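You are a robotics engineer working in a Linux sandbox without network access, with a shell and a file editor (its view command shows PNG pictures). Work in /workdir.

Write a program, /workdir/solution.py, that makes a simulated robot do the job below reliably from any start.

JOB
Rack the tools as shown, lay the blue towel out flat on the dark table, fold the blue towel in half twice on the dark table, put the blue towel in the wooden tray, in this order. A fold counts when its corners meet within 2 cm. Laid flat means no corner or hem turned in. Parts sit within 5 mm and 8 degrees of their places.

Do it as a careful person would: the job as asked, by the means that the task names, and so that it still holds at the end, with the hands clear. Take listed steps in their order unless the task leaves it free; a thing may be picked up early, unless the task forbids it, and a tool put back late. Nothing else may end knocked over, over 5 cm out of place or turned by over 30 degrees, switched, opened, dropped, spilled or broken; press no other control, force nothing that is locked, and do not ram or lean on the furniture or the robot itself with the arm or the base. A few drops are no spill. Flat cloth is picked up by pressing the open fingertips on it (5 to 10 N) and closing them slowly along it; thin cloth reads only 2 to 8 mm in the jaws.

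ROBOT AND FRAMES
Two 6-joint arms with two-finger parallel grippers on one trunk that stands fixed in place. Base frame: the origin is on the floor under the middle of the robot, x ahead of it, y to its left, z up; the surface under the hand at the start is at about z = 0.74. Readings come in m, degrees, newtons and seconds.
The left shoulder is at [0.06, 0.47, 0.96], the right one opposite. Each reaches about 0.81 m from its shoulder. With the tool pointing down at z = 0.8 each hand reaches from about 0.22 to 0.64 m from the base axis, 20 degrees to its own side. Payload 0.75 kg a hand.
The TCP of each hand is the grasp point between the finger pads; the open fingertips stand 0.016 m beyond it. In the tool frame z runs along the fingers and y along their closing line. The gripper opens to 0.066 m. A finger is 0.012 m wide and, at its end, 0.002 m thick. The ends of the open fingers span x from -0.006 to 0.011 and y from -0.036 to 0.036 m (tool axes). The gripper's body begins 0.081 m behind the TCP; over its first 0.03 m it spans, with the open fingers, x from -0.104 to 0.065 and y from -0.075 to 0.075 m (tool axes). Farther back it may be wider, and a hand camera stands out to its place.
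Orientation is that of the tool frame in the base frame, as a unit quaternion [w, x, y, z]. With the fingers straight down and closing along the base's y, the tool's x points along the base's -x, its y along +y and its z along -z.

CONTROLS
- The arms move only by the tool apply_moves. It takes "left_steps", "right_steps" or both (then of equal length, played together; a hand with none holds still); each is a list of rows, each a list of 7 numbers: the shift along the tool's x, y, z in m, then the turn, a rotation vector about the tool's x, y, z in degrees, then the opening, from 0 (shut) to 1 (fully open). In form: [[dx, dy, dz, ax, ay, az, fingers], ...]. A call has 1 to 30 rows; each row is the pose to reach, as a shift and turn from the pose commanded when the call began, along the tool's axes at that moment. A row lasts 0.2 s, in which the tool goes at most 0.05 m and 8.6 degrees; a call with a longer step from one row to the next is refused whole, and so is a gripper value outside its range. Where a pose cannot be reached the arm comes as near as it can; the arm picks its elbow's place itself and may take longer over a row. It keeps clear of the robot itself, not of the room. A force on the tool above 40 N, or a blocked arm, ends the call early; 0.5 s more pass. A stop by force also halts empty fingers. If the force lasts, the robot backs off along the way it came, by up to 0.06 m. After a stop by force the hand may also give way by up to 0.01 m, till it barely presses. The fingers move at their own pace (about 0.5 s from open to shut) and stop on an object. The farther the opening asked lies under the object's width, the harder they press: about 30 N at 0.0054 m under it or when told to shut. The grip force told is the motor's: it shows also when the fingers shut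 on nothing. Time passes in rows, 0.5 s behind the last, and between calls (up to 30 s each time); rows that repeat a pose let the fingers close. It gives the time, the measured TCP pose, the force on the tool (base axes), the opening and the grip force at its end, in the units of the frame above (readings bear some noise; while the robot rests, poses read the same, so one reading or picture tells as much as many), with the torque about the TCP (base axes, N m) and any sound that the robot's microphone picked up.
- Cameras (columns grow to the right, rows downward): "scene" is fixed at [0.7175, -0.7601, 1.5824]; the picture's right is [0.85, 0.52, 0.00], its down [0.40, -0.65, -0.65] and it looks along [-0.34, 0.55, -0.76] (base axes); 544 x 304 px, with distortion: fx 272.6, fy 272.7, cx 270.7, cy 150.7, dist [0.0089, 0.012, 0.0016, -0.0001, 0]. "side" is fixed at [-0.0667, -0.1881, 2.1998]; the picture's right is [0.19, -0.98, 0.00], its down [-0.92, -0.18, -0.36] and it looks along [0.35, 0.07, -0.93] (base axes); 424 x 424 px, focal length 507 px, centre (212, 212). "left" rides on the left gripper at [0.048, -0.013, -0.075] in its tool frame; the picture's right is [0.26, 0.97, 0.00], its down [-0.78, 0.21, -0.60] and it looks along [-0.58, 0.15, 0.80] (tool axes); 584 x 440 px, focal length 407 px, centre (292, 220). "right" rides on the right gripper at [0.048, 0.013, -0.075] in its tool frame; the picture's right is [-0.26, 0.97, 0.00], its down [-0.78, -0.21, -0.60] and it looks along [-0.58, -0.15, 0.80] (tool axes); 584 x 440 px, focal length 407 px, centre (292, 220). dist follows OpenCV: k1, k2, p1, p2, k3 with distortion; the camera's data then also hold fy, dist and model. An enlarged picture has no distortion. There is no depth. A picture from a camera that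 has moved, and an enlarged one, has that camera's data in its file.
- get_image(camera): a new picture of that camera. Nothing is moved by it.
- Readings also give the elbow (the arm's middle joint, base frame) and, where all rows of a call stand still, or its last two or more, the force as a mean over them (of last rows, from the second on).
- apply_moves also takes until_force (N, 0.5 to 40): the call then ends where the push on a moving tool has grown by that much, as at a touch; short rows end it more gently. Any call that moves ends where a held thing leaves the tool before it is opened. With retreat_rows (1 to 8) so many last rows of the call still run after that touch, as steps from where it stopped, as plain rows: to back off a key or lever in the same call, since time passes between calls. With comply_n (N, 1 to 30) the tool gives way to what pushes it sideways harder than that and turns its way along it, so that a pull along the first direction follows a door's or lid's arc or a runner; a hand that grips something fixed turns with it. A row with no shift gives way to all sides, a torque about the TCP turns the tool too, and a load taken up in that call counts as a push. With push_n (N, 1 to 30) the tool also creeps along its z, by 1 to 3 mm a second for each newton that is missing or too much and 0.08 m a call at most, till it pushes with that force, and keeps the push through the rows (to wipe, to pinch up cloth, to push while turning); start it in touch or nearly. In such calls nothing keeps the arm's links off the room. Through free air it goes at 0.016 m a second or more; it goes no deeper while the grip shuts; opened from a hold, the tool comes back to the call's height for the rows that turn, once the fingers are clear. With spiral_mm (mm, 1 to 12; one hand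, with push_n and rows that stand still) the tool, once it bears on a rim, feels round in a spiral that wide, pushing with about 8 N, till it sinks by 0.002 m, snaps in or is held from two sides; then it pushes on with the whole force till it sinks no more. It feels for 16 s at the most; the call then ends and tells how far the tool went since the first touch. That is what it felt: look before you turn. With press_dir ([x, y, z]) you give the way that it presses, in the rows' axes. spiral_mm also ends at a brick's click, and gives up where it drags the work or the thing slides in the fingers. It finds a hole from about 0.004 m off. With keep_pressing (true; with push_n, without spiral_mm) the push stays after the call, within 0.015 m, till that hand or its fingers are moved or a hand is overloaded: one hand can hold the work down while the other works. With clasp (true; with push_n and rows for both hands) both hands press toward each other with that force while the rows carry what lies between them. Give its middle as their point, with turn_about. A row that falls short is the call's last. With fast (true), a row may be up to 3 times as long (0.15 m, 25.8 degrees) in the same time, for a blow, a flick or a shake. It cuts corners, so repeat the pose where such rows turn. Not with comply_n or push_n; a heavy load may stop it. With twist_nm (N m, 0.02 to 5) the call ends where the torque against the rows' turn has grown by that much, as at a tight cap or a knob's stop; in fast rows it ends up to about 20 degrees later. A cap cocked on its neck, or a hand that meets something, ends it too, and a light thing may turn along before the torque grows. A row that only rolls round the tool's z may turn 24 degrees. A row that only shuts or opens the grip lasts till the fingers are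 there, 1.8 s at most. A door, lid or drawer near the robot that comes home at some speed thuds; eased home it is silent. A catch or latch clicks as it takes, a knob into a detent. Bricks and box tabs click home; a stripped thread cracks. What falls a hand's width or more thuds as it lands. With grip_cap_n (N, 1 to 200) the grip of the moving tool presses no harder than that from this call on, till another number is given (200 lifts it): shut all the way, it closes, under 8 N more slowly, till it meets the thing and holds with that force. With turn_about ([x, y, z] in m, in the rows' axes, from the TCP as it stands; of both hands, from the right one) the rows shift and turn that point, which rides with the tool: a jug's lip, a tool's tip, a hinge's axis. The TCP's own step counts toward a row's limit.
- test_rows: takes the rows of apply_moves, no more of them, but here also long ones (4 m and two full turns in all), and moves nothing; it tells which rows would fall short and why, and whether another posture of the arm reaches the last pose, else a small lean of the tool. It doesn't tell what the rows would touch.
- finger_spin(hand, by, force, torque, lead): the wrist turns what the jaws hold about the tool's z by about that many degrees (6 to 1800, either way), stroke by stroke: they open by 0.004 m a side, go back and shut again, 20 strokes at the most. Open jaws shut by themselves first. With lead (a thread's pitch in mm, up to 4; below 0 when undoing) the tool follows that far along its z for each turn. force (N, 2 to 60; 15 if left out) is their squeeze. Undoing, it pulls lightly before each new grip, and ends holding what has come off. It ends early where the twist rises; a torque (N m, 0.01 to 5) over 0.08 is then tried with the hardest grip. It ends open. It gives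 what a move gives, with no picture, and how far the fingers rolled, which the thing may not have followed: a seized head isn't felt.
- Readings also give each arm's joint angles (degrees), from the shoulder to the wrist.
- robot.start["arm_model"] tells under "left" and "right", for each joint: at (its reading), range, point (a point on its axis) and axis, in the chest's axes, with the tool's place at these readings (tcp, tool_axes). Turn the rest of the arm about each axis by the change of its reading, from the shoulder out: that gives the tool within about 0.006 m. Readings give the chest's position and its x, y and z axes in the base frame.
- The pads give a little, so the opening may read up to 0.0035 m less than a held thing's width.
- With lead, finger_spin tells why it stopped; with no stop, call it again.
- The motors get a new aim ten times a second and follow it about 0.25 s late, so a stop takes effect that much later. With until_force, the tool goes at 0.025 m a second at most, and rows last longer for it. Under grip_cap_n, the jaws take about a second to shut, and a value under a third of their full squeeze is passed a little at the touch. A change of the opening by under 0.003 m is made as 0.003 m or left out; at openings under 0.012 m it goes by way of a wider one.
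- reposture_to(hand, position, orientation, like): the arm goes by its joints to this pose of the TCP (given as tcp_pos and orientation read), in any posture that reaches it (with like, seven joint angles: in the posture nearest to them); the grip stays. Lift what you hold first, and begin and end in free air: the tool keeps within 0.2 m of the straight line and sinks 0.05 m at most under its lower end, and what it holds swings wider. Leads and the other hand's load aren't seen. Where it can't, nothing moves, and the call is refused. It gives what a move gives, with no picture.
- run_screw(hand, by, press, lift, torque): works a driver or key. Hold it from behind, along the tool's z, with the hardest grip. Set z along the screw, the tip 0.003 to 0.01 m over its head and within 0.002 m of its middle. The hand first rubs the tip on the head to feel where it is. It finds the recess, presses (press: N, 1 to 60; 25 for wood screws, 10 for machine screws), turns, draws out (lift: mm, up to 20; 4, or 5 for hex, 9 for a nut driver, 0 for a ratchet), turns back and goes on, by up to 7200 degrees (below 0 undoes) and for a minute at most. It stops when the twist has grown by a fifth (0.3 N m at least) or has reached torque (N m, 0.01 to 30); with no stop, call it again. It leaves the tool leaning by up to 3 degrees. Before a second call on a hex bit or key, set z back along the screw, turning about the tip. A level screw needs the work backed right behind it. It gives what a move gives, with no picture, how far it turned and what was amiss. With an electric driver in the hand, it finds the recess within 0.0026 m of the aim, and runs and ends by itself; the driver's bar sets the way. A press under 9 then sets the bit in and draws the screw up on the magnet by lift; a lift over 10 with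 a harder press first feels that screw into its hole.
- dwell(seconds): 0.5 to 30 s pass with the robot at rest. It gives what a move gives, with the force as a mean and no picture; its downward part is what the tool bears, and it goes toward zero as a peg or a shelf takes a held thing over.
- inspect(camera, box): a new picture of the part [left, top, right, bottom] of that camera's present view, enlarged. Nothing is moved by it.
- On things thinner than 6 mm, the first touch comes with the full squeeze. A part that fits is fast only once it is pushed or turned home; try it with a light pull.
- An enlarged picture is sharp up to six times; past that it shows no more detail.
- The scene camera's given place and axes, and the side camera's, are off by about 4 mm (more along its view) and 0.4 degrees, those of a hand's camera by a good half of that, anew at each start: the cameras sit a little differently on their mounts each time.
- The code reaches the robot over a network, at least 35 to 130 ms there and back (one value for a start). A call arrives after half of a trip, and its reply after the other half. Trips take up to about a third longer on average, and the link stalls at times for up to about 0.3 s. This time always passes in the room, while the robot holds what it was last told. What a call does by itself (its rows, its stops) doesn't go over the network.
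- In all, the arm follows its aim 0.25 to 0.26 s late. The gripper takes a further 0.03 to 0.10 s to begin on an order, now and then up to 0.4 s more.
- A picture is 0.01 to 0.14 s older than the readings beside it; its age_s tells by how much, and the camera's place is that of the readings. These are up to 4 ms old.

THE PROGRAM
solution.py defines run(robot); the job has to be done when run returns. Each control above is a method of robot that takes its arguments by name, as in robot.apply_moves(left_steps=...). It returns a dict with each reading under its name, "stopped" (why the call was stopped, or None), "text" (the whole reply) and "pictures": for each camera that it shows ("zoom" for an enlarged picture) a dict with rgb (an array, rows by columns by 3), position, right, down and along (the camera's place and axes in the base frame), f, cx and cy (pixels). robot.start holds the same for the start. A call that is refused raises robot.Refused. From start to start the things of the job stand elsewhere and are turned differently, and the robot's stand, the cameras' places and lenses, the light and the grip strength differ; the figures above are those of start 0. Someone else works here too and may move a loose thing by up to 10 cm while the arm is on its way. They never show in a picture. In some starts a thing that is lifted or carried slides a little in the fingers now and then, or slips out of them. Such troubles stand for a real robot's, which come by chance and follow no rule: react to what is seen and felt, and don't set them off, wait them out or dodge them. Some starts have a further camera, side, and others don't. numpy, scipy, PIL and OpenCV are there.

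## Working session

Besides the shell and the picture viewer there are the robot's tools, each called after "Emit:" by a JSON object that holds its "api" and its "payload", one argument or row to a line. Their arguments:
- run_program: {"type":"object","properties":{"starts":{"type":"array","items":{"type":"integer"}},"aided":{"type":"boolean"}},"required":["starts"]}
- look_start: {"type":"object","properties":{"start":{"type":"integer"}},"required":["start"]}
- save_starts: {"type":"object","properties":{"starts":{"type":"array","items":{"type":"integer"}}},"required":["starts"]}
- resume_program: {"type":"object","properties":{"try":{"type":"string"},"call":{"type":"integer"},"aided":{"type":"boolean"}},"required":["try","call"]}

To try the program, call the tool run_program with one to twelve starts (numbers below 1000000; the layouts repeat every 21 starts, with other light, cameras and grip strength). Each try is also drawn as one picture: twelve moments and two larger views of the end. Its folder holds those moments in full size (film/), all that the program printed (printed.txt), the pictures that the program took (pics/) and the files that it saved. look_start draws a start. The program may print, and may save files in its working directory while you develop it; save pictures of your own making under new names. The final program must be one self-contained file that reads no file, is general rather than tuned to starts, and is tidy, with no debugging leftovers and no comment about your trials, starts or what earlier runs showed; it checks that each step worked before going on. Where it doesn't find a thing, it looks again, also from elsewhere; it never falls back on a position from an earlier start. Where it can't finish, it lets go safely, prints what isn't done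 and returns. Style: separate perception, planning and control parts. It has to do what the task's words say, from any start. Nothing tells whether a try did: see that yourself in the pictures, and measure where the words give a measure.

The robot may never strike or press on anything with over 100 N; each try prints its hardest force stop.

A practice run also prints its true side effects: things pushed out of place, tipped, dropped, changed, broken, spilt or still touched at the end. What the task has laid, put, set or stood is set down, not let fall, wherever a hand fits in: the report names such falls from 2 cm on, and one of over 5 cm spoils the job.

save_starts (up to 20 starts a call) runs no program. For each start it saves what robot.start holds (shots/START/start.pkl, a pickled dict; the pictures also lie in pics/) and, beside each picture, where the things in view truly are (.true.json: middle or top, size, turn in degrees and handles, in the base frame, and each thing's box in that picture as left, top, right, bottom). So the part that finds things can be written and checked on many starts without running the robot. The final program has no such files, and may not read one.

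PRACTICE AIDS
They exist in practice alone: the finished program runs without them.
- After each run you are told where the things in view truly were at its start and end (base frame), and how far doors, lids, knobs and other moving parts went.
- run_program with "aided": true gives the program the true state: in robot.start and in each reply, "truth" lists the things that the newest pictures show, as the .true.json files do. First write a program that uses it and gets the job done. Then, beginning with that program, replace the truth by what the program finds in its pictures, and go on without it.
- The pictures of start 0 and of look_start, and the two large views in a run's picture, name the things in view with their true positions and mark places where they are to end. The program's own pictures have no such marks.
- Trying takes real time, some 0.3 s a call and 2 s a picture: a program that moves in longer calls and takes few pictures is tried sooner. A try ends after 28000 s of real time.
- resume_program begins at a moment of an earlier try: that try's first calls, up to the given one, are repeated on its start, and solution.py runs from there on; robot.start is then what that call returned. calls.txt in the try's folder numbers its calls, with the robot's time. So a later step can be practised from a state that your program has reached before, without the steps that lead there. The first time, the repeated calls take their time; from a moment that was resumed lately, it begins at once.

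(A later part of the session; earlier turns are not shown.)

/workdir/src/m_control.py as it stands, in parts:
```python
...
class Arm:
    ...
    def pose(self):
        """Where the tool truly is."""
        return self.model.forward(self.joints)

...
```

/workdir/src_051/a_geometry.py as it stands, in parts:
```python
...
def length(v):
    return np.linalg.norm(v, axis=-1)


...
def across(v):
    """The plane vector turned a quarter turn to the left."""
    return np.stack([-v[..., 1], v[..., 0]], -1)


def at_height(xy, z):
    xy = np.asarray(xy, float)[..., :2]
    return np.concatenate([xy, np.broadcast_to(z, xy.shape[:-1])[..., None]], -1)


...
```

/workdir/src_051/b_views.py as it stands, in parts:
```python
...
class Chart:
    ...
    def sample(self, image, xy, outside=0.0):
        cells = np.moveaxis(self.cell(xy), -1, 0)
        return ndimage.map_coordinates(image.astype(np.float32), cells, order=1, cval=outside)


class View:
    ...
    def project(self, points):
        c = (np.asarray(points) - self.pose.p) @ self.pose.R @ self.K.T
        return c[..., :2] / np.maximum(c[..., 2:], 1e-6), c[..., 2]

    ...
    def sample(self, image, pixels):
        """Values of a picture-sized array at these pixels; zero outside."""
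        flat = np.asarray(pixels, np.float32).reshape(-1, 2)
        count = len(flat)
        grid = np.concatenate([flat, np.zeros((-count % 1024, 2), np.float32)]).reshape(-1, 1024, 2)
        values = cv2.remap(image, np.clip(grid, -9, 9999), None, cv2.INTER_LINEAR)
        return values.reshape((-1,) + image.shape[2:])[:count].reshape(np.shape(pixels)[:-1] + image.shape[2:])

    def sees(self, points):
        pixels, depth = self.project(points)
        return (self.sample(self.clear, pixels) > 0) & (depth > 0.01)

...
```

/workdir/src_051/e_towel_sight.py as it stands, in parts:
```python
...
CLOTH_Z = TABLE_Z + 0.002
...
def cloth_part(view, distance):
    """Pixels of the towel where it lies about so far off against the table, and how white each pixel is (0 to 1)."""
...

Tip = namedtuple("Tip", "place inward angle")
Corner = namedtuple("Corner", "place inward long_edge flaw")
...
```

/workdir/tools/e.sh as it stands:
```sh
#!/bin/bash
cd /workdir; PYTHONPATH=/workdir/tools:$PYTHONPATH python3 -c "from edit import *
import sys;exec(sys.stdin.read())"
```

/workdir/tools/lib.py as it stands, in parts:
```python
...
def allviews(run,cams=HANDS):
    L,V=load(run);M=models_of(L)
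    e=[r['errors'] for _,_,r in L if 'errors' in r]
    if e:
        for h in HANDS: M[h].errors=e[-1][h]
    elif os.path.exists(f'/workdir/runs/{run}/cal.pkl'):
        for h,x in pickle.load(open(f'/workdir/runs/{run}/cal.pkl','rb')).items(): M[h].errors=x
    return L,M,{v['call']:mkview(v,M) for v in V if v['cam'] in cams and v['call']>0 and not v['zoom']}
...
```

```bash
cd /workdir; cat src/g_planning.py src/c_things.py
```

```text
# ======================================================================================
# Planning: free space, postures and routes
# ======================================================================================

class Solid:
    """An upright block with rounded edges; with no half sizes it is a cylinder."""

    def __init__(self, centre, top, half=(0.0, 0.0), yaw=0.0, radius=0.0):
        self.centre, self.top, self.half = np.array(centre[:2], float), top, np.array(half)
        self.axes, self.radius = turn(2, yaw)[:2, :2], radius

    def rim(self):
        return self.centre + (square_rim(9) * 2.0 * self.half) @ self.axes.T

    def ground_distance(self, points):
        return box_distance((points[..., :2] - self.centre) @ self.axes, self.half) - self.radius

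    def distance(self, points):
        aside, above = self.ground_distance(points), points[..., 2] - self.top
        return np.hypot(np.maximum(aside, 0.0), np.maximum(above, 0.0)) + np.minimum(np.maximum(aside, above), 0.0)


class Room:
    """The things that the arms have to keep clear of, by name."""

    def __init__(self):
        self.solids = {"base plate": [Solid((0.0, 0.0), 0.835, (0.185, 0.61))]}
        self.wall_y = 0.65

    def distance(self, points, ignore=()):
        nearest = self.wall_y - points[..., 1]
        for name, solids in self.solids.items():
            for solid in solids if name not in ignore else ():
                nearest = np.minimum(nearest, solid.distance(points))
        return nearest

    def crowding(self, centre, half, margin, over=TABLE_Z):
        """A cost for rectangles on the table: 1 for each thing above that height that they just touch, 0 beyond the margin."""
        cost = np.zeros(len(centre))
        for name, solids in self.solids.items():
            gaps = [np.full(len(centre), margin)]
            for solid in solids if name != "base plate" else ():
                if solid.top > over:
                    gaps.append(box_distance(solid.rim() - centre[:, None], half).min(-1) - solid.radius)
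            cost += (1.0 - np.min(gaps, 0) / margin) ** 2
        return cost


SAG = 0.015  # how far under its path a travelling hand may hang

Choice = namedtuple("Choice", "index posture cost")


class Planner:
    """Chooses postures and routes for one arm. Postures are true joint angles, paths are arrays of them."""

    FINGERS = 2 * len(FINGER_BALLS)

    def __init__(self, arm, other_arm, room):
        self.arm, self.model, self.other_arm, self.room = arm, arm.model, other_arm, room
        self.load = np.zeros((0, 4))

    def clearance(self, q, opening=None, ignore=(), touch_table=False, other=None, sag=0.0, loaded=True):
        """The least gap between the arm, with its load, and anything else, if it passes over the things lower by the sag.

        The other arm counts at its present posture, at the one given, or with other=False not at all.
        """
        centres, radii = self.model.balls(q, self.arm.grip if opening is None else opening)
        above_table = centres[..., 2] - radii - TABLE_Z
        gaps = np.minimum(self.room.distance(centres - sag * UP, ignore) - radii, 1.0)
        first = self.FINGERS if touch_table else 0
        gaps = np.minimum(gaps.min(-1), above_table[..., first:].min(-1))
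        if loaded and len(self.load):
            tool = self.model.forward(q)
            load = tool.p[..., None, :] + self.load[:, :3] @ np.swapaxes(tool.R, -1, -2)
            gaps = np.minimum(gaps, (self.room.distance(load - sag * UP, ignore) - self.load[:, 3]).min(-1))
        if other is not False:
            gaps = np.minimum(gaps, self.gap_to_other(q, self.other_arm.joints if other is None else other))
        return gaps

    def gap_to_other(self, q, other):
        centres, radii = self.model.balls(q, self.arm.grip)
        theirs, their_radii = self.other_arm.model.balls(other, self.other_arm.grip)
        squares = (centres ** 2).sum(-1)[..., None] + (theirs ** 2).sum(-1)[..., None, :] - 2.0 * centres @ np.swapaxes(theirs, -1, -2)
        return (np.sqrt(np.abs(squares)) - radii[:, None] - their_radii).min((-1, -2)) - 0.012

    def usable(self, poses):
        """Postures for the poses, and their ease; a nearly straight wrist counts as uneasy."""
        q = self.model.inverse(poses)
        return q, np.minimum(self.model.ease(q), np.abs(q[..., 4]) - 10.0)

    def ranked(self, poses, cost, gap=0.03, most=1, **how):
        """The cheapest of the poses that the arm reaches with room to spare."""
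        q, ease = self.usable(poses)
        cost = cost + 0.1 * np.maximum(12.0 - ease, 0.0)
        order, free = np.array([i for i in np.argsort(cost) if ease[i] > 0 and cost[i] < np.inf], int), []
        for part in np.array_split(order, len(order) // 60 + 1):
            if len(free) < most:
                free += list(part[self.clearance(q[part], **how) >= gap])
        return [Choice(i, q[i], cost[i]) for i in free[:most]]

    def choose(self, poses, cost, gap=0.03, **how):
        return next(iter(self.ranked(poses, cost, gap, **how)), None)

    def is_smooth(self, path):
        ease = self.model.ease(path)
        return ease.min() > min(ease[0], 0.0) - 3.0 and np.abs(np.diff(path, axis=0)).max() < 20.0

    def route(self, goal, gap=0.03, **how):
        """A path to the goal posture: straight if that is free, else over the things or round by the shoulder."""
        start = self.arm.command
        a, b = self.model.forward(start).p, self.model.forward(goal).p
        t = np.linspace(0.0, 1.0, 2 * PATH_POINTS)
        ends = np.minimum(self.clearance(np.array([start, goal]), sag=SAG, **how), gap) - 0.004
        best = None
        for height, inward in ((0.0, 0.0), (0.95, 0.0), (1.02, 0.0), (1.10, 0.0), (1.02, 0.1), (1.10, 0.15), (1.2, 0.1)):
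            up_a, up_b = (at_height(p, max(p[2], height)) for p in (a, b))
            middle = (up_a + up_b) / 2
            corners = np.array([a, up_a, middle + inward * at_height(unit((self.model.shoulder - middle)[:2]), 0.0), up_b, b])
            along = np.append(0.0, np.cumsum(length(np.diff(corners, axis=0)) + 1e-5))
            points = np.stack([np.interp(t * along[-1], along, c) for c in corners.T], -1)
            turning = np.clip((t * along[-1] - 0.6 * along[1]) / (0.4 * along[3] + 0.6 * (along[4] - along[1])), 0.0, 1.0)
            path = self.model.glide(start, goal, points, turning)
            if not self.is_smooth(path):
                path = np.linspace(start, goal, len(t))
            needed = np.minimum(gap - 0.004, np.minimum(ends[0] + 0.25 * length(points - a), ends[1] + 0.25 * length(points - b)))
            spare = (self.clearance(path, sag=SAG, **how) - needed).min()
            if spare >= 0:
                return path
            if best is None or spare > best[0]:
                best = spare, path
        if best is None or best[0] < -0.6 * gap:
            raise Trouble("the %s arm finds no free way" % self.arm.hand)
        return best[1]

    def sight_gap(self, target, sights, ignore):
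        """By how much the lines from the target in these directions miss the things and the other arm."""
        points = target + np.arange(0.035, 0.25, 0.02)[:, None, None] * sights
        centres, radii = self.other_arm.model.balls(self.other_arm.joints, self.other_arm.width)
        return np.minimum(self.room.distance(points, ignore), (length(points[..., None, :] - centres) - radii).min(-1)).min(0)

    def viewpoint(self, target, distance, pitch=15.0, yaw=None, avoid=(), subject=None, other=None):
        """A posture that shows the target about so; None if out of reach.

        Sights near those to avoid cost more, and if the things to be seen are named, so do sights that others block.
        """
        heading = self.model.heading(target)
        yaws, pitches, distances = options(heading + np.arange(-120, 121, 15), np.arange(-5, 71, 5), np.array([0.85, 1.0, 1.2, 1.5, 1.9]) * distance)
        poses = self.model.looking_at(target, yaws, pitches, distances)
        cost = np.abs(pitches - pitch) / 12 + np.abs(distances / distance - 1.0) * 3 + np.abs(wrap(yaws - (heading if yaw is None else yaw))) / 90
        sights = unit(poses.p + poses.R @ self.model.mount.p - target)
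        for place in avoid:
            cost += 6.0 * np.maximum(1.0 - length(sights - unit(place - target)) / 0.45, 0.0)
        if subject is not None:
            cost += (np.maximum(0.025 - self.sight_gap(target, sights, subject), 0.0) / 0.008) ** 2
        found = self.choose(poses, cost, gap=0.04, opening=MAX_OPENING, other=other)
        return None if found is None else found[1]


def choose_together(planners, choices, gap=0.012):
    """One of its choices for each hand: the cheapest that keep the arms apart. None if there are none."""
    if not all(choices.values()):
        return None
    if len(choices) == 1:
        return {hand: ranking[0] for hand, ranking in choices.items()}
    pairs = sorted(product(choices["left"], choices["right"]), key=lambda pair: pair[0].cost + pair[1].cost)
    for first in range(0, len(pairs), 100):
        part = pairs[first:first + 100]
        apart = planners["left"].gap_to_other(*(np.array([choice.posture for choice in side]) for side in zip(*part))) >= gap
        if apart.any():
            return dict(zip(HANDS, part[np.argmax(apart)]))
    return None


# ======================================================================================
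# Perception: what the rigid things look like
# ======================================================================================

def line(a, b, spacing=0.005):
    """Points along a straight edge, each followed by the edge's direction."""
    a, b = np.array(a, float), np.array(b, float)
    count = max(int(length(b - a) / spacing), 1)
    return np.hstack([a + (np.arange(count)[:, None] + 0.5) / count * (b - a), np.tile(unit(b - a), (count, 1))])


def oval(centre, radii, spacing=0.003):
    """Points round a level ellipse, each followed by its direction there."""
    spokes = direction(np.linspace(0.0, 360.0, max(int(2 * np.pi * np.mean(radii) / spacing), 12), endpoint=False))
    return np.hstack([centre + at_height(spokes * radii, 0.0), at_height(unit(across(spokes) * radii), 0.0)])


def frame(half, z, spacing=0.005):
    """The four edges of a level rectangle round the origin."""
    corners = at_height(np.array([[1, 1], [-1, 1], [-1, -1], [1, -1]]) * half, z)
    return np.vstack([line(a, b, spacing) for a, b in zip(corners, np.roll(corners, 1, 0))])


class Shape:
    """A thing's edges in its own frame, whose origin is under its middle on the table.

    It fills the blocks (x, y, half length, half width, rounding, height) and may stand at any yaw within the range.
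    """

    def __init__(self, edges, blocks, yaws=(0.0, 360.0), red_spot=None):
        self.edges, self.blocks, self.yaws, self.red_spot = edges, blocks, yaws, red_spot
        self.level_edges = edges[np.abs(edges[:, 5]) < 1e-6]
        self.reach = length(edges[:, :2]).max()
        self.height = max(block[5] for block in blocks)

    def contour(self, eye):
        return self.edges


class TurnedShape(Shape):
    """A thing that is round about its upright axis. Its profile (radius, height) runs from the foot upward."""

    def __init__(self, profile, lid_rings=()):
        self.profile = np.array(profile)
        rising = self.profile[:np.argmax(self.profile[:, 1]) + 1]
        self.levels = np.linspace(0.0, rising[-1, 1], 40)
        self.radii = np.interp(self.levels, rising[:, 1], rising[:, 0])
        self.radius, self.foot_radius = self.profile[:, 0].max(), self.profile[0, 0]
        self.normals = -across(unit(np.diff(self.profile, axis=0, prepend=[[0.0, 0.0]])))
        self.rings = [oval((0.0, 0.0, z), (r, r)) for r, z in self.profile[:-1]]
        self.lid = [oval((0.0, 0.0, rising[-1, 1]), (r, r)) for r in lid_rings]
        blocks = [(0.0, 0.0, 0.0, 0.0, r, z) for n, (r, z) in enumerate(rising) if r >= rising[n:, 0].max()]
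        super().__init__(np.vstack(self.rings + self.lid), blocks, yaws=(0.0, 0.0))

    def radius_at(self, z):
        return np.interp(z, self.levels, self.radii)

    def contour(self, eye):
        """The outline and the sharp rims that show from this place."""
        parts = list(self.lid)
        for ring, start, end, before, normal in zip(self.rings, self.profile, self.profile[1:], self.normals, self.normals[1:]):
            outward = ring[:, :2] @ eye[:2] / start[0] - start[0]
            facing = [n[0] * outward + n[1] * (eye[2] - start[1]) > 0 for n in (before, normal)]
            parts.append(ring[facing[0] | facing[1] if before @ normal < 0.75 else facing[0] != facing[1]])
            lever, grazing = normal[0] * length(eye[:2]), normal @ start - normal[1] * eye[2]
            if abs(grazing) < lever:
                for side in (-1.0, 1.0):
                    spoke = direction(bearing(eye) + side * np.degrees(np.arccos(grazing / lever)))
                    parts.append(line(at_height(start[0] * spoke, start[1]), at_height(end[0] * spoke, end[1]), 0.003))
        edges = np.vstack(parts)
        points = edges[:, None, :3]
        share = (self.levels - points[..., 2]) / (eye[2] - points[..., 2] + 1e-9)
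        sights = points[..., :2] + share[..., None] * (eye[:2] - points[..., :2])
        return edges[~((share > 0.003) & (share < 1.0) & (length(sights) < self.radii - 0.0008) & (points[..., 2] < self.height)).any(1)]


class Slice:
    """What lies between two heights of a shape."""

    def __init__(self, shape, low, high):
        self.shape, self.low, self.high, self.yaws = shape, low, high, shape.yaws

    def contour(self, eye):
        edges = self.shape.contour(eye)
        return edges[(self.low <= edges[:, 2]) & (edges[:, 2] <= self.high)]


STAND_HALF, STAND_TOP, HOLE_FLOOR = np.array([0.100, 0.048]), 0.032, 0.008
HOLES = {"shaker": (-0.062, 0.012, 0.0276), "jigger": (0.012, 0.012, 0.0202), "muddler": (0.072, 0.012, 0.0162)}
FORKS, FORK_Y, FORK_SADDLE, FORK_TOP = (-0.045, 0.035), -0.036, 0.044, 0.053
REST_TOP, SHAFT_THICKNESS, SHAFT_WIDTH = 0.016, 0.003, 0.006
SHAFT_Z = REST_TOP + SHAFT_THICKNESS / 2
KNOB = np.array([-0.086, 0.0, SHAFT_Z])

TRAY_INSIDE = np.array([0.238, 0.188])

SHAPES = {
    "stand": Shape(np.vstack([frame(STAND_HALF, STAND_TOP)] + [oval((x, y, STAND_TOP), (r, r)) for x, y, r in HOLES.values()]),
                   [(0.0, 0.0, *STAND_HALF, 0.0, STAND_TOP)] + [(x, FORK_Y, 0.004, 0.010, 0.0, FORK_TOP) for x in FORKS]),
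    "shaker": TurnedShape([(0.0244, 0.0), (0.0302, 0.098), (0.0288, 0.098), (0.0287, 0.096)]),
    "strainer": TurnedShape([(0.0317, 0.0), (0.0317, 0.011), (0.0282, 0.020), (0.023, 0.029), (0.0154, 0.0334), (0.0154, 0.048), (0.0, 0.048)],
                            lid_rings=(0.0083, 0.0112)),
    "jigger": TurnedShape([(0.0187, 0.0), (0.012, 0.031), (0.0218, 0.073), (0.0207, 0.073), (0.0203, 0.071)]),
    "muddler": TurnedShape([(0.0141, 0.0009), (0.015, 0.003), (0.0147, 0.035), (0.0093, 0.084), (0.0126, 0.140), (0.0112, 0.147), (0.006, 0.152), (0.0, 0.152)]),
    "spoon": Shape(np.vstack([line((-0.079, y, REST_TOP + 0.0025), (0.061, y, REST_TOP + 0.0025)) for y in (-0.003, 0.003)]
                             + [oval(KNOB, (0.0076, 0.0058), 0.0015), oval((0.0775, 0.0, SHAFT_Z), (0.017, 0.012), 0.002)]),
                   [(0.0, 0.0, 0.094, 0.013, 0.0, 0.023)], red_spot=KNOB),
    "cap": TurnedShape([(0.0174, 0.0), (0.0174, 0.0185), (0.0151, 0.0228), (0.0, 0.0228)]),
    "leaflet": Shape(np.vstack([line((-0.21, y, z), (0.21, y, z), 0.01) for y, z in ((-0.096, 0.002), (0.0, 0.265))]
                               + [line((x, -0.096, 0.002), (x, 0.0, 0.265), 0.01) for x in (-0.21, 0.21)]),
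                     [(0.0, 0.0, 0.215, 0.098 - 0.36 * z, 0.0, z + 0.033) for z in np.arange(8) * 0.033], yaws=(-150.0, -30.0)),
    "tray": Shape(np.vstack([frame((0.125, 0.100), 0.030, 0.008), frame((0.119, 0.094), 0.030, 0.008)]),
                  [wall for s in (-1, 1) for wall in ((0.122 * s, 0.0, 0.003, 0.100, 0.0, 0.030), (0.0, 0.097 * s, 0.125, 0.003, 0.0, 0.030))],
                  yaws=(0.0, 180.0)),
}
```

```bash
cd /workdir; cat tools/lib.py tools/top.py; sed -n 1,125p src/b_views.py
```

```text
import sys,glob,os
os.environ.setdefault('OMP_NUM_THREADS','1');os.environ.setdefault('OPENBLAS_NUM_THREADS','1')
sys.path.insert(0,'/workdir/tools')
from dl import *
for f in sorted(glob.glob('/workdir/src/*.py')): exec(compile(open(f).read(),f,'exec'))
def start_of(L):
    s=dict(L[0][2]);s['pictures']={c:{**p,'rgb':cv2.imdecode(p['rgb'],1)} for c,p in s['pictures'].items()};return s
def models_of(L):
    s=start_of(L);return {h:ArmModel(h,s) for h in HANDS}
def mkview(v,models):
    h=v['cam'];V=View(v,models.get(h),v['read'][h+'_gripper_width'] if h in HANDS else 0);V.call=v['call'];V.cam=h;V.truth=v.get('truth');V.read=v['read'];return V

def allviews(run,cams=HANDS):
    L,V=load(run);M=models_of(L)
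    e=[r['errors'] for _,_,r in L if 'errors' in r]
    if e:
        for h in HANDS: M[h].errors=e[-1][h]
    elif os.path.exists(f'/workdir/runs/{run}/cal.pkl'):
        for h,x in pickle.load(open(f'/workdir/runs/{run}/cal.pkl','rb')).items(): M[h].errors=x
    return L,M,{v['call']:mkview(v,M) for v in V if v['cam'] in cams and v['call']>0 and not v['zoom']}
def tr(v,name):
    for t in v.truth or []:
        if t['name']==name and 'top' not in t: return t
def up(im): return np.ascontiguousarray(im[::-1,::-1,::-1] if im.ndim==3 else im[::-1,::-1])
def truth(L,last=False):
    T={}
    for _,_,r in (L if last else L[::-1]):
        for t in r.get('truth') or []: T[t['name']+('T' if 'top' in t else '')]=t
    return T
import sys
from lib import *
# top.py cols step radius run:calls
cols=int(sys.argv[1]);step=float(sys.argv[2]);rad=float(sys.argv[3]);ims=[];lab=[]
for a in sys.argv[4:]:
    run,calls=a.split(':');L,M,V=allviews(run)
    for g in calls.split(','):
        if g[0]=='m':
            k=int([l for l in open('/workdir/runs/%s/o.txt'%run) if l.startswith('[%s '%g[1:]) and 'MAP' in l][0].split()[3]);vs=[V[c] for c in sorted(V) if c<=int(g[1:])][-k:]
        elif '-' in g: a,b=g.split('-');vs=[V[c] for c in range(int(a),int(b or 9999)+1) if c in V]
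        else: vs=[V[int(c)] for c in g.split('+')]
        t=[tr(v,'blue towel') for v in vs if tr(v,'blue towel')];t=t[-1] if t else None
        ch=Chart.around(t['centre'] if t else TowelMap(vs).centre,rad,step);P=ch.places();best=np.zeros(ch.shape);im=np.zeros(ch.shape+(3,),np.uint8)
        for k,v in enumerate(vs):
            w=v.coverage(ch,.742,.4)/(.1+length(P-v.pose.p[:2]));m=w>best;im[m]=v.flatten(v.rgb,ch,.742)[m];best=np.maximum(best,w)
        im=up(im)
        for k,p in enumerate(t['own_corners'] if t else []):
            q=tuple(int(x) for x in (np.array(ch.shape)-1-ch.cell(np.array(p)))[::-1]);cv2.circle(im,q,3,(0,0,255),1);cv2.putText(im,f'{k}:{(p[2]-.74)*1e3:.0f}',(q[0]+5,q[1]),0,.4,(0,0,255),1)
        ims.append(im);lab.append(f"{run.split('start')[1]}:{g}")
mont(ims,'/workdir/view/a.png',cols,1,lab)
# ======================================================================================
# Perception: views and calibration
# ======================================================================================

# One open finger's outline: (x, y, z) in the tool frame, y counted outward from its pad.
FINGER_SHAPE = np.array([[x, y, z] for z, xs, ys in ((0.017, (-0.007, 0.007), (0.0, 0.003)),
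                                                     (-0.020, (-0.019, 0.019), (0.0, 0.013)),
                                                     (-0.050, (-0.029, 0.029), (0.0, 0.020)))
                         for x in xs for y in ys])


class Chart:
    """A level grid over the table; rows run along x and columns along y."""

    def __init__(self, low, high, step):
        self.low, self.step = np.array(low[:2], float), step
        self.shape = tuple(int(n) + 1 for n in np.round((np.array(high[:2]) - self.low) / step))

    @classmethod
    def around(cls, centre, radius, step):
        return cls(np.asarray(centre)[:2] - radius, np.asarray(centre)[:2] + radius, step)

    def place(self, cells):
        return self.low + np.asarray(cells, float) * self.step

    def cell(self, xy):
        return (np.asarray(xy)[..., :2] - self.low) / self.step

    def places(self):
        return self.place(np.moveaxis(np.indices(self.shape), 0, -1))

    def sample(self, image, xy, outside=0.0):
        cells = np.moveaxis(self.cell(xy), -1, 0)
        return ndimage.map_coordinates(image.astype(np.float32), cells, order=1, cval=outside)


class View:
    """One picture with its camera. A hand camera's pose follows the calibration of its arm."""

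    def __init__(self, picture, model=None, opening=MAX_OPENING):
        self.rgb = np.ascontiguousarray(picture["rgb"], np.uint8)
        self.K = np.array([[picture["f"], 0.0, picture["cx"] - 0.5],
                           [0.0, picture.get("fy", picture["f"]), picture["cy"] - 0.5], [0.0, 0.0, 1.0]])
        if "dist" in picture:
            self.rgb = cv2.undistort(self.rgb, self.K, np.array(picture["dist"], float))
        self.size = self.rgb.shape[1::-1]
        self.model, self.pose = model, camera_pose(picture)
        self.clear = np.ones(self.rgb.shape[:2], np.uint8)
        self.edges = None
        if model is not None:
            self.joints = model.camera_joints(self.pose)
            self.update()
            self._hide_fingers(opening)

    def update(self):
        self.pose = self.model.true_camera(self.joints)
        self.tool = self.model.forward(self.joints + self.model.errors[:6])

    def _hide_fingers(self, opening):
        for side in (-1.0, 1.0):
            shape = (FINGER_SHAPE + [0.0, opening / 2, 0.0]) * [1.0, side, 1.0]
            self.hide(self.tool.p + shape @ self.tool.R.T, 8)

    def hide(self, points, margin=0):
        """Mark the outline of these points as blocked."""
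        pixels, depth = self.project(points)
        if (depth > 0.005).sum() >= 3:
            hull = cv2.convexHull(np.clip(pixels[depth > 0.005], -5000, 5000).astype(np.int32))
            cv2.fillPoly(self.clear, [hull], 0)
            cv2.polylines(self.clear, [hull], True, 0, 2 * margin + 1)
            self.edges = None

    def hide_balls(self, centres, radii):
        pixels, depth = self.project(centres)
        for pixel, distance, radius in zip(pixels, depth, radii):
            if distance > radius and np.abs(pixel).max() < 5000:
                cv2.circle(self.clear, tuple(int(n) for n in pixel), int(self.K[0, 0] * (1.2 * radius + 0.005) / distance), 0, -1)

    def project(self, points):
        c = (np.asarray(points) - self.pose.p) @ self.pose.R @ self.K.T
        return c[..., :2] / np.maximum(c[..., 2:], 1e-6), c[..., 2]

    def box_round(self, point, radius):
        """Left, top, right and bottom of the part of the picture that shows so much round the point."""
        pixel, depth = self.project(point)
        half = min(self.K[0, 0] * radius / depth, min(self.size) / 2 - 1)
        middle = np.clip(pixel, half, np.array(self.size) - half)
        return [int(n) for n in (*(middle - half), *(middle + half))]

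    def rays(self, pixels):
        """Directions in the camera's own axes, scaled to unit depth."""
        return at_height(pixels, 1.0) @ np.linalg.inv(self.K).T

    def on_level(self, pixels, z):
        d = self.rays(pixels) @ self.pose.R.T
        return self.pose.p + d * ((z - self.pose.p[2]) / d[..., 2])[..., None]

    def sample(self, image, pixels):
        """Values of a picture-sized array at these pixels; zero outside."""
        flat = np.asarray(pixels, np.float32).reshape(-1, 2)
        count = len(flat)
        grid = np.concatenate([flat, np.zeros((-count % 1024, 2), np.float32)]).reshape(-1, 1024, 2)
        values = cv2.remap(image, np.clip(grid, -9, 9999), None, cv2.INTER_LINEAR)
        return values.reshape((-1,) + image.shape[2:])[:count].reshape(np.shape(pixels)[:-1] + image.shape[2:])

    def sees(self, points):
        pixels, depth = self.project(points)
        return (self.sample(self.clear, pixels) > 0) & (depth > 0.01)

    def homography(self, chart, z):
        plane = np.array([[0.0, chart.step, chart.low[0]], [chart.step, 0.0, chart.low[1]], [0.0, 0.0, z]])
        return self.K @ self.pose.R.T @ (plane - np.outer(self.pose.p, UP))

    def flatten(self, image, chart, z=TABLE_Z):
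        """A picture-sized array as it would lie on the chart at this height."""
        return cv2.warpPerspective(image, self.homography(chart, z), chart.shape[::-1],
                                   flags=cv2.INTER_LINEAR | cv2.WARP_INVERSE_MAP)

    def steep_part(self, sine):
        """Mask of the clear pixels that look down at least this steeply."""
        rays = self.rays(np.moveaxis(np.indices(self.clear.shape)[::-1], 0, -1).astype(np.float32))
        return self.clear * (unit(rays) @ self.pose.R[2] < -sine)

    def coverage(self, chart, z=TABLE_Z, sine=0.25):
        """Which cells of the chart the view shows."""
```

```bash
cd /workdir; cat src/d_thing_sight.py; ls runs | tail -32 | tr '\n' ' '
```

```text
# ======================================================================================
# Perception: finding the rigid things
# ======================================================================================

Sighting = namedtuple("Sighting", "pose fit")


def standing(place, yaw=0.0):
    return Pose(at_height(place, TABLE_Z), turn(2, yaw))


def edge_field(image):
    """The edges of a colour image with even contrast, as the cosine and sine of twice their normal's angle."""
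    dx, dy = (cv2.Sobel(image, cv2.CV_32F, *order) / 8.0 for order in ((1, 0), (0, 1)))
    field = np.dstack([(dx * dx - dy * dy).sum(-1), 2.0 * (dx * dy).sum(-1)])
    return field / (cv2.GaussianBlur(np.hypot(field[..., 0], field[..., 1]), (0, 0), 1.5) + 0.03)[..., None]


def normal_code(tangents):
    """What the edge field holds on an edge that runs this way."""
    x, y = np.moveaxis(unit(tangents), -1, 0)
    return np.stack([y * y - x * x, -2.0 * x * y], -1)


def soft_picture(view, sigma):
    return cv2.GaussianBlur(np.sqrt(view.rgb.astype(np.float32) + 8.0), (0, 0), sigma)


def edge_pyramid(view):
    if view.edges is None:
        view.edges = [edge_field(soft_picture(view, 0.8)) * view.clear[..., None]]
        for _ in range(4):
            view.edges.append(cv2.pyrDown(view.edges[-1]))
    return view.edges


def hide_edges_of(view, other):
    """Mark as blocked in the view what shows as an edge in the other, taken from the same place."""
    view.clear, view.edges = view.clear * (1.0 - np.minimum(length(edge_pyramid(other)[0]), 1.0)).astype(np.float32), None


def edge_support(shape, poses, view):
    """How well the view shows the contour at each of these poses, which are much alike: a sum, and the number of its points."""
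    edges = shape.contour((view.pose.p - poses.p[0]) @ poses.R[0])
    points = poses.p[0] + edges[:, :3] @ poses.R[0].T
    seen = view.sees(points)
    if seen.sum() < 8:
        return np.zeros(len(poses.p)), 0
    pixels = view.project(poses.p[:, None] + edges[seen, :3] @ np.swapaxes(poses.R, 1, 2))[0]
    code = normal_code(view.project(points[seen] + 1e-4 * edges[seen, 3:] @ poses.R[0].T)[0] - pixels[0])
    level = int(np.clip(np.log2(length(pixels - pixels[0]).mean() + 1e-6) - 0.5, 0, 4))
    return (view.sample(edge_pyramid(view)[level], pixels / 2 ** level) * code).sum((1, 2)), seen.sum()


def fit_of(shape, pose, views):
    """About 1 if all of the contour that is in view shows at this pose, about 0 if the thing is not there."""
    total, count = np.sum([[s[0], n] for view in views for s, n in [edge_support(shape, Pose(pose.p[None], pose.R[None]), view)]], 0)
    return total / (count + 20.0)


def align(shape, pose, views, spread, about=None):
    """The pose nearby at which the shape fits the views best.

    spread tells how far it may be shifted along and turned about the axes of a frame, by default the thing's own.
    """
    about, spread = about or pose, np.array(spread, float)
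    random = np.random.default_rng(0)
    mean, covariance = np.zeros(6), np.eye(6)

    def moved(steps):
        R = about.R @ from_rotvec(steps[..., 3:] * spread[3:]) @ about.R.T
        return Pose(about.p + (steps[..., :3] * spread[:3]) @ about.R.T + R @ (pose.p - about.p), R @ pose.R)

    for _ in range(5 + 3 * np.count_nonzero(spread)):
        steps = np.vstack([mean, random.multivariate_normal(mean, covariance, 40 * np.count_nonzero(spread))]) * (spread > 0)
        sums, counts = zip(*(edge_support(shape, moved(steps), view) for view in views))
        best = steps[np.argsort(0.002 * (steps ** 2).sum(1) - np.sum(sums, 0) / (sum(counts) + 20.0))[:len(steps) // 6]]
        covariance = 0.25 * covariance + 0.75 * (best - mean).T @ (best - mean) / len(best)
        mean = best.mean(0)
    found = Pose(moved(mean).p, nearest_rotation(moved(mean).R))
    return max((Sighting(choice, fit_of(shape, choice, views)) for choice in (found, pose)), key=lambda sighting: sighting.fit)


def align_standing(shape, pose, views, shift=0.003):
    return align(shape, pose, views, (shift, shift, 0.0, 0.0, 0.0, 500.0 * shift * np.sign(np.ptp(shape.yaws))))


def align_end(shape, pose, view, top):
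    """Where the top or the foot of a standing thing shows in a close view, which may itself be some millimetres off."""
    end = Slice(shape, shape.height - 0.04, shape.height) if top else Slice(shape, 0.0, 0.022)
    return align_standing(end, align(end, pose, [view], (0.004, 0.004, 0.0, 0.0, 0.0, 0.0)).pose, [view], 0.001)


def level_field(views, chart, z):
    """The edges that the views agree on at this height, on the chart."""
    total, weight = np.zeros(chart.shape + (2,), np.float32), np.full(chart.shape, 0.7, np.float32)
    for view in views:
        seen = cv2.erode(view.coverage(chart, z, 0.35).astype(np.uint8), disc(2))
        if seen.any():
            blur = max(0.4 * chart.step * view.K[0, 0] / (view.pose.p[2] - z), 0.6)
            total += edge_field(view.flatten(soft_picture(view, blur), chart, z)) * seen[..., None]
            weight += seen
    return cv2.GaussianBlur(total / weight[..., None], (0, 0), 0.8)


def red_spots(views, chart, z):
    """From 0 to 1: how much each cell looks like a small spot that is redder than wood or copper."""
    total, weight = np.zeros(chart.shape, np.float32), np.full(chart.shape, 0.3, np.float32)
    for view in views:
        red, green, blue = np.moveaxis(soft_picture(view, 1.0) ** 2, -1, 0)
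        tint, seen = view.flatten((red - green - 1.2 * np.abs(green - blue)) / red, chart, z), view.coverage(chart, z, 0.35)
        total += seen * np.clip(8.0 * (tint - np.maximum(masked_blur(tint, seen, 0.01 / chart.step), 0.0)), 0.0, 1.0)
        weight += seen
    return cv2.GaussianBlur(total / weight, (0, 0), 0.002 / chart.step)


def redness(views, point):
    """From 0 to 1: how plainly a red spot shows at the point."""
    chart = Chart.around(point, 0.03, 0.002)
    return min(red_spots(views, chart, point[2])[13:-13, 13:-13].max() / 0.35, 1.0)


def likely_places(shape, views, chart, allowed, count):
    """The poses on the allowed cells of the chart where the shape's level edges show best."""
    edges = shape.level_edges
    half = int(shape.reach / chart.step) + 2
    wide = Chart(chart.low - half * chart.step, chart.place(np.array(chart.shape) - 1 + half), chart.step)
    fields = {z: level_field(views, wide, TABLE_Z + z) for z in np.unique(edges[:, 2])}
    red = None if shape.red_spot is None else red_spots(views, wide, TABLE_Z + shape.red_spot[2])
    best, best_yaw = np.full((2,) + chart.shape, -1.0, np.float32)
    for yaw in np.arange(shape.yaws[0], shape.yaws[1] + 1e-6, np.degrees(2.0 * chart.step / shape.reach)):
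        R = turn(2, yaw)[:2, :2]
        cells, code = np.round(edges[:, :2] @ R.T / chart.step).astype(int) + half, normal_code((edges[:, 3:5] @ R.T)[:, ::-1])
        score = np.zeros(chart.shape, np.float32)
        for z, field in fields.items():
            kernel = np.zeros((2 * half + 1,) * 2 + (2,), np.float32)
            np.add.at(kernel, tuple(cells[edges[:, 2] == z].T), code[edges[:, 2] == z])
            score += cv2.matchTemplate(field, kernel, cv2.TM_CCORR)
        if red is not None:
            row, column = np.round(R @ shape.red_spot[:2] / chart.step).astype(int) + half
            score *= red[row:row + chart.shape[0], column:column + chart.shape[1]]
        best_yaw[score > best] = yaw
        best = np.maximum(best, score)
    best *= allowed
    peaks = np.argwhere((best == ndimage.maximum_filter(best, int(0.02 / chart.step))) & (best > 0.4 * best.max()))
    peaks = sorted(peaks, key=lambda cell: -best[tuple(cell)])[:count]
    return [standing(chart.place(cell), best_yaw[tuple(cell)]) for cell in peaks]


def nearest_views(shape, pose, views, count=5):
    """The views that show the most of a thing at this pose from the nearest."""
    points = pose.p + shape.edges[::3, :3] @ pose.R.T
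    return sorted(views, key=lambda view: -view.sees(points).mean() / length(view.pose.p - pose.p))[:count]


def find(shape, views, low, high, taken):
    """The best sighting of a thing that stands between these corners and off the solids that are taken; or None."""
    chart = Chart(low, high, max(0.0015, shape.reach / 45))
    places = chart.places()
    allowed = np.all([np.ones(chart.shape, bool)] + [solid.ground_distance(places) > 0.008 + 0.014 * (shape.red_spot is not None) for solid in taken], 0)
    sightings = [align_standing(shape, pose, nearest_views(shape, pose, views)) for pose in likely_places(shape, views, chart, allowed, 3)]
    if shape.red_spot is not None:
        sightings = [Sighting(pose, fit * redness(views, pose.p + pose.R @ shape.red_spot)) for pose, fit in sightings]
    return max(sightings, key=lambda sighting: sighting.fit, default=None)


def align_held(shape, held, pivot, view, slide):
    """How a thing lies in the fingers, in the tool frame, if it may have slid about so far from there and swung about its pivot."""
    grip = within(view.tool, Pose(held.p + held.R @ pivot, np.eye(3)))
    found = align(shape, within(view.tool, held), [view], (slide, 0.0, slide, 0.0, 1500.0 * slide, 0.0), grip)
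    return Sighting(relative(view.tool, found.pose), found.fit)


def free_width(views):
    """How far to the left the table is seen to run before a wall rises from it."""
    chart = Chart((0.27, 0.55), (0.85, 0.95), 0.004)
    seen = np.any([view.coverage(chart, sine=0.35) for view in views], 0).sum(0)
    ends = (level_field(views, chart, TABLE_Z)[..., 0].sum(0) > 0.1 * (seen + 20)) | (seen < 5)
    return chart.place((0, np.argmax(np.append(ends, True))))[1] - 0.008


def outline_of(shape, pose):
    return pose.p + shape.edges[:, :3] @ pose.R.T


def solids_of(shape, pose):
    yaw = bearing(pose.R[:, 0])
    return [Solid(pose.p + pose.R @ (x, y, 0.0), pose.p[2] + top, (a, b), yaw, radius) for x, y, a, b, radius, top in shape.blocks]


050_start56 050_start68 050_start77 050_start89 050_start98 051_start14 051_start25 051_start26 051_start35 051_start39 051_start47 051_start5 051_start56 051_start68 051_start77 051_start89 051_start98 052_start98 053_start98 054_start98 055_start98 056_start98 057_start98 058_start98 059_start98 060_start98 061_start98 062_start98 063_start98 064_start98 065_start98 066_start98 
```

```bash
cd /workdir; cp -r src src_066; tools/e.sh <<'EOF'
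sub('src/e_towel_sight.py','''Tip = namedtuple("Tip"''','''def way_to_edge(view, place, way, z):
    """How far along the way from this place the cloth ends; None if the view does not show that."""
    steps = np.arange(-0.02, 0.02, 0.0005)
    spots = at_height(place + steps[:, None, None] * way + np.linspace(-0.03, 0.03, 13)[:, None] * across(way), z)
    cloth = view.sample(cloth_part(view, length(view.pose.p - spots[0, 0]))[0].astype(np.float32), view.project(spots)[0])
    shown = view.sees(spots).all(0) & (cloth[0] > 0.5) & (cloth[-1] < 0.5)
    return steps[0] + 0.0005 * np.median(cloth[:, shown].sum(0)) if shown.sum() >= 3 else None


Tip = namedtuple("Tip"''')
EOF
cd tools; cat > /tmp/t.py <<'EOF'
from lib import *
import glob
for run in ['066_start98','054_start98','055_start98','060_start98']:
    L,M,V=allviews(run)
    for c,v in V.items():
        if v.cam=='right' and v.pose.p[2]<1.0: print(run,c,v.pose.p.round(3),way_to_edge(v,np.array([.484,-.004]),np.array([1.,0]),CLOTH_Z+.003))
EOF
cp /tmp/t.py t_.py; python t_.py | head -40; grep -E "PACKET|edge|MAP" ../runs/054_start98/o.txt | cut -c1-200
```

```text
066_start98 7 [ 0.453 -0.088  0.813] None
066_start98 9 [ 0.452 -0.09   0.814] None
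066_start98 11 [ 0.443 -0.088  0.83 ] -0.0026874993741512303
066_start98 13 [ 0.425 -0.086  0.841] None
066_start98 15 [ 0.423 -0.087  0.818] None
066_start98 17 [ 0.435 -0.088  0.818] None
066_start98 19 [ 0.435 -0.088  0.818] None
054_start98 30 [0.262 0.095 0.816] None
054_start98 32 [0.259 0.097 0.809] None
054_start98 34 [0.259 0.096 0.807] None
054_start98 61 [ 0.466 -0.083  0.807] 0.00512500062584877
054_start98 63 [ 0.46  -0.083  0.807] 0.011895752996206283
054_start98 66 [ 0.455 -0.085  0.808] 0.00032861486077308613
054_start98 69 [ 0.456 -0.084  0.806] -0.0016562496125698094
055_start98 14 [ 0.453 -0.093  0.79 ] None
055_start98 16 [ 0.43  -0.095  0.813] None
055_start98 18 [ 0.429 -0.096  0.812] None
055_start98 20 [ 0.432 -0.091  0.804] None
055_start98 22 [ 0.433 -0.09   0.803] None
[12 251s] MAP 3 share 0.499 misfit 0.0093 un 11.13 [0.3845 0.1436] [np.float64(0.4), np.float64(0.3), np.float64(0.9)] [293 272 743] [299 270 741] [ 299 -103  741] [302 -98 752] open 0.54
[15 260s] edge left [0.426  0.0838] [0.2862 0.082 ] [0, 33] [1, 1]
[53 319s] MAP 3 share 0.255 misfit 0.0104 un 16.55 [0.2014 0.1415] [np.float64(0.3), np.float64(0.3), np.float64(0.4), np.float64(0.9), np.float64(4.0)] [306 -92 745] [308 -85 743] [307 -88 742] [310 
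[53 319s] PACKET [0.2014 0.1415] D01 8 D23 3 D03 6 D12 3 max 8
[60 332s]   miss [ 2.1  2.7 -0.3] [ 0.8 -0.4 -0.6] F [-5. -4.  6.] edge [ 0.4842 -0.0042]
[82 360s] MAP 2 share 0.315 misfit 0.0952 un 15.21 [0.2297 0.2193] [np.float64(1.4), np.float64(0.4), np.float64(1.5), np.float64(2.1)] [ 318 -167  749] [320 -98 775] [503 -95 746] [ 320 -150  747] op
```

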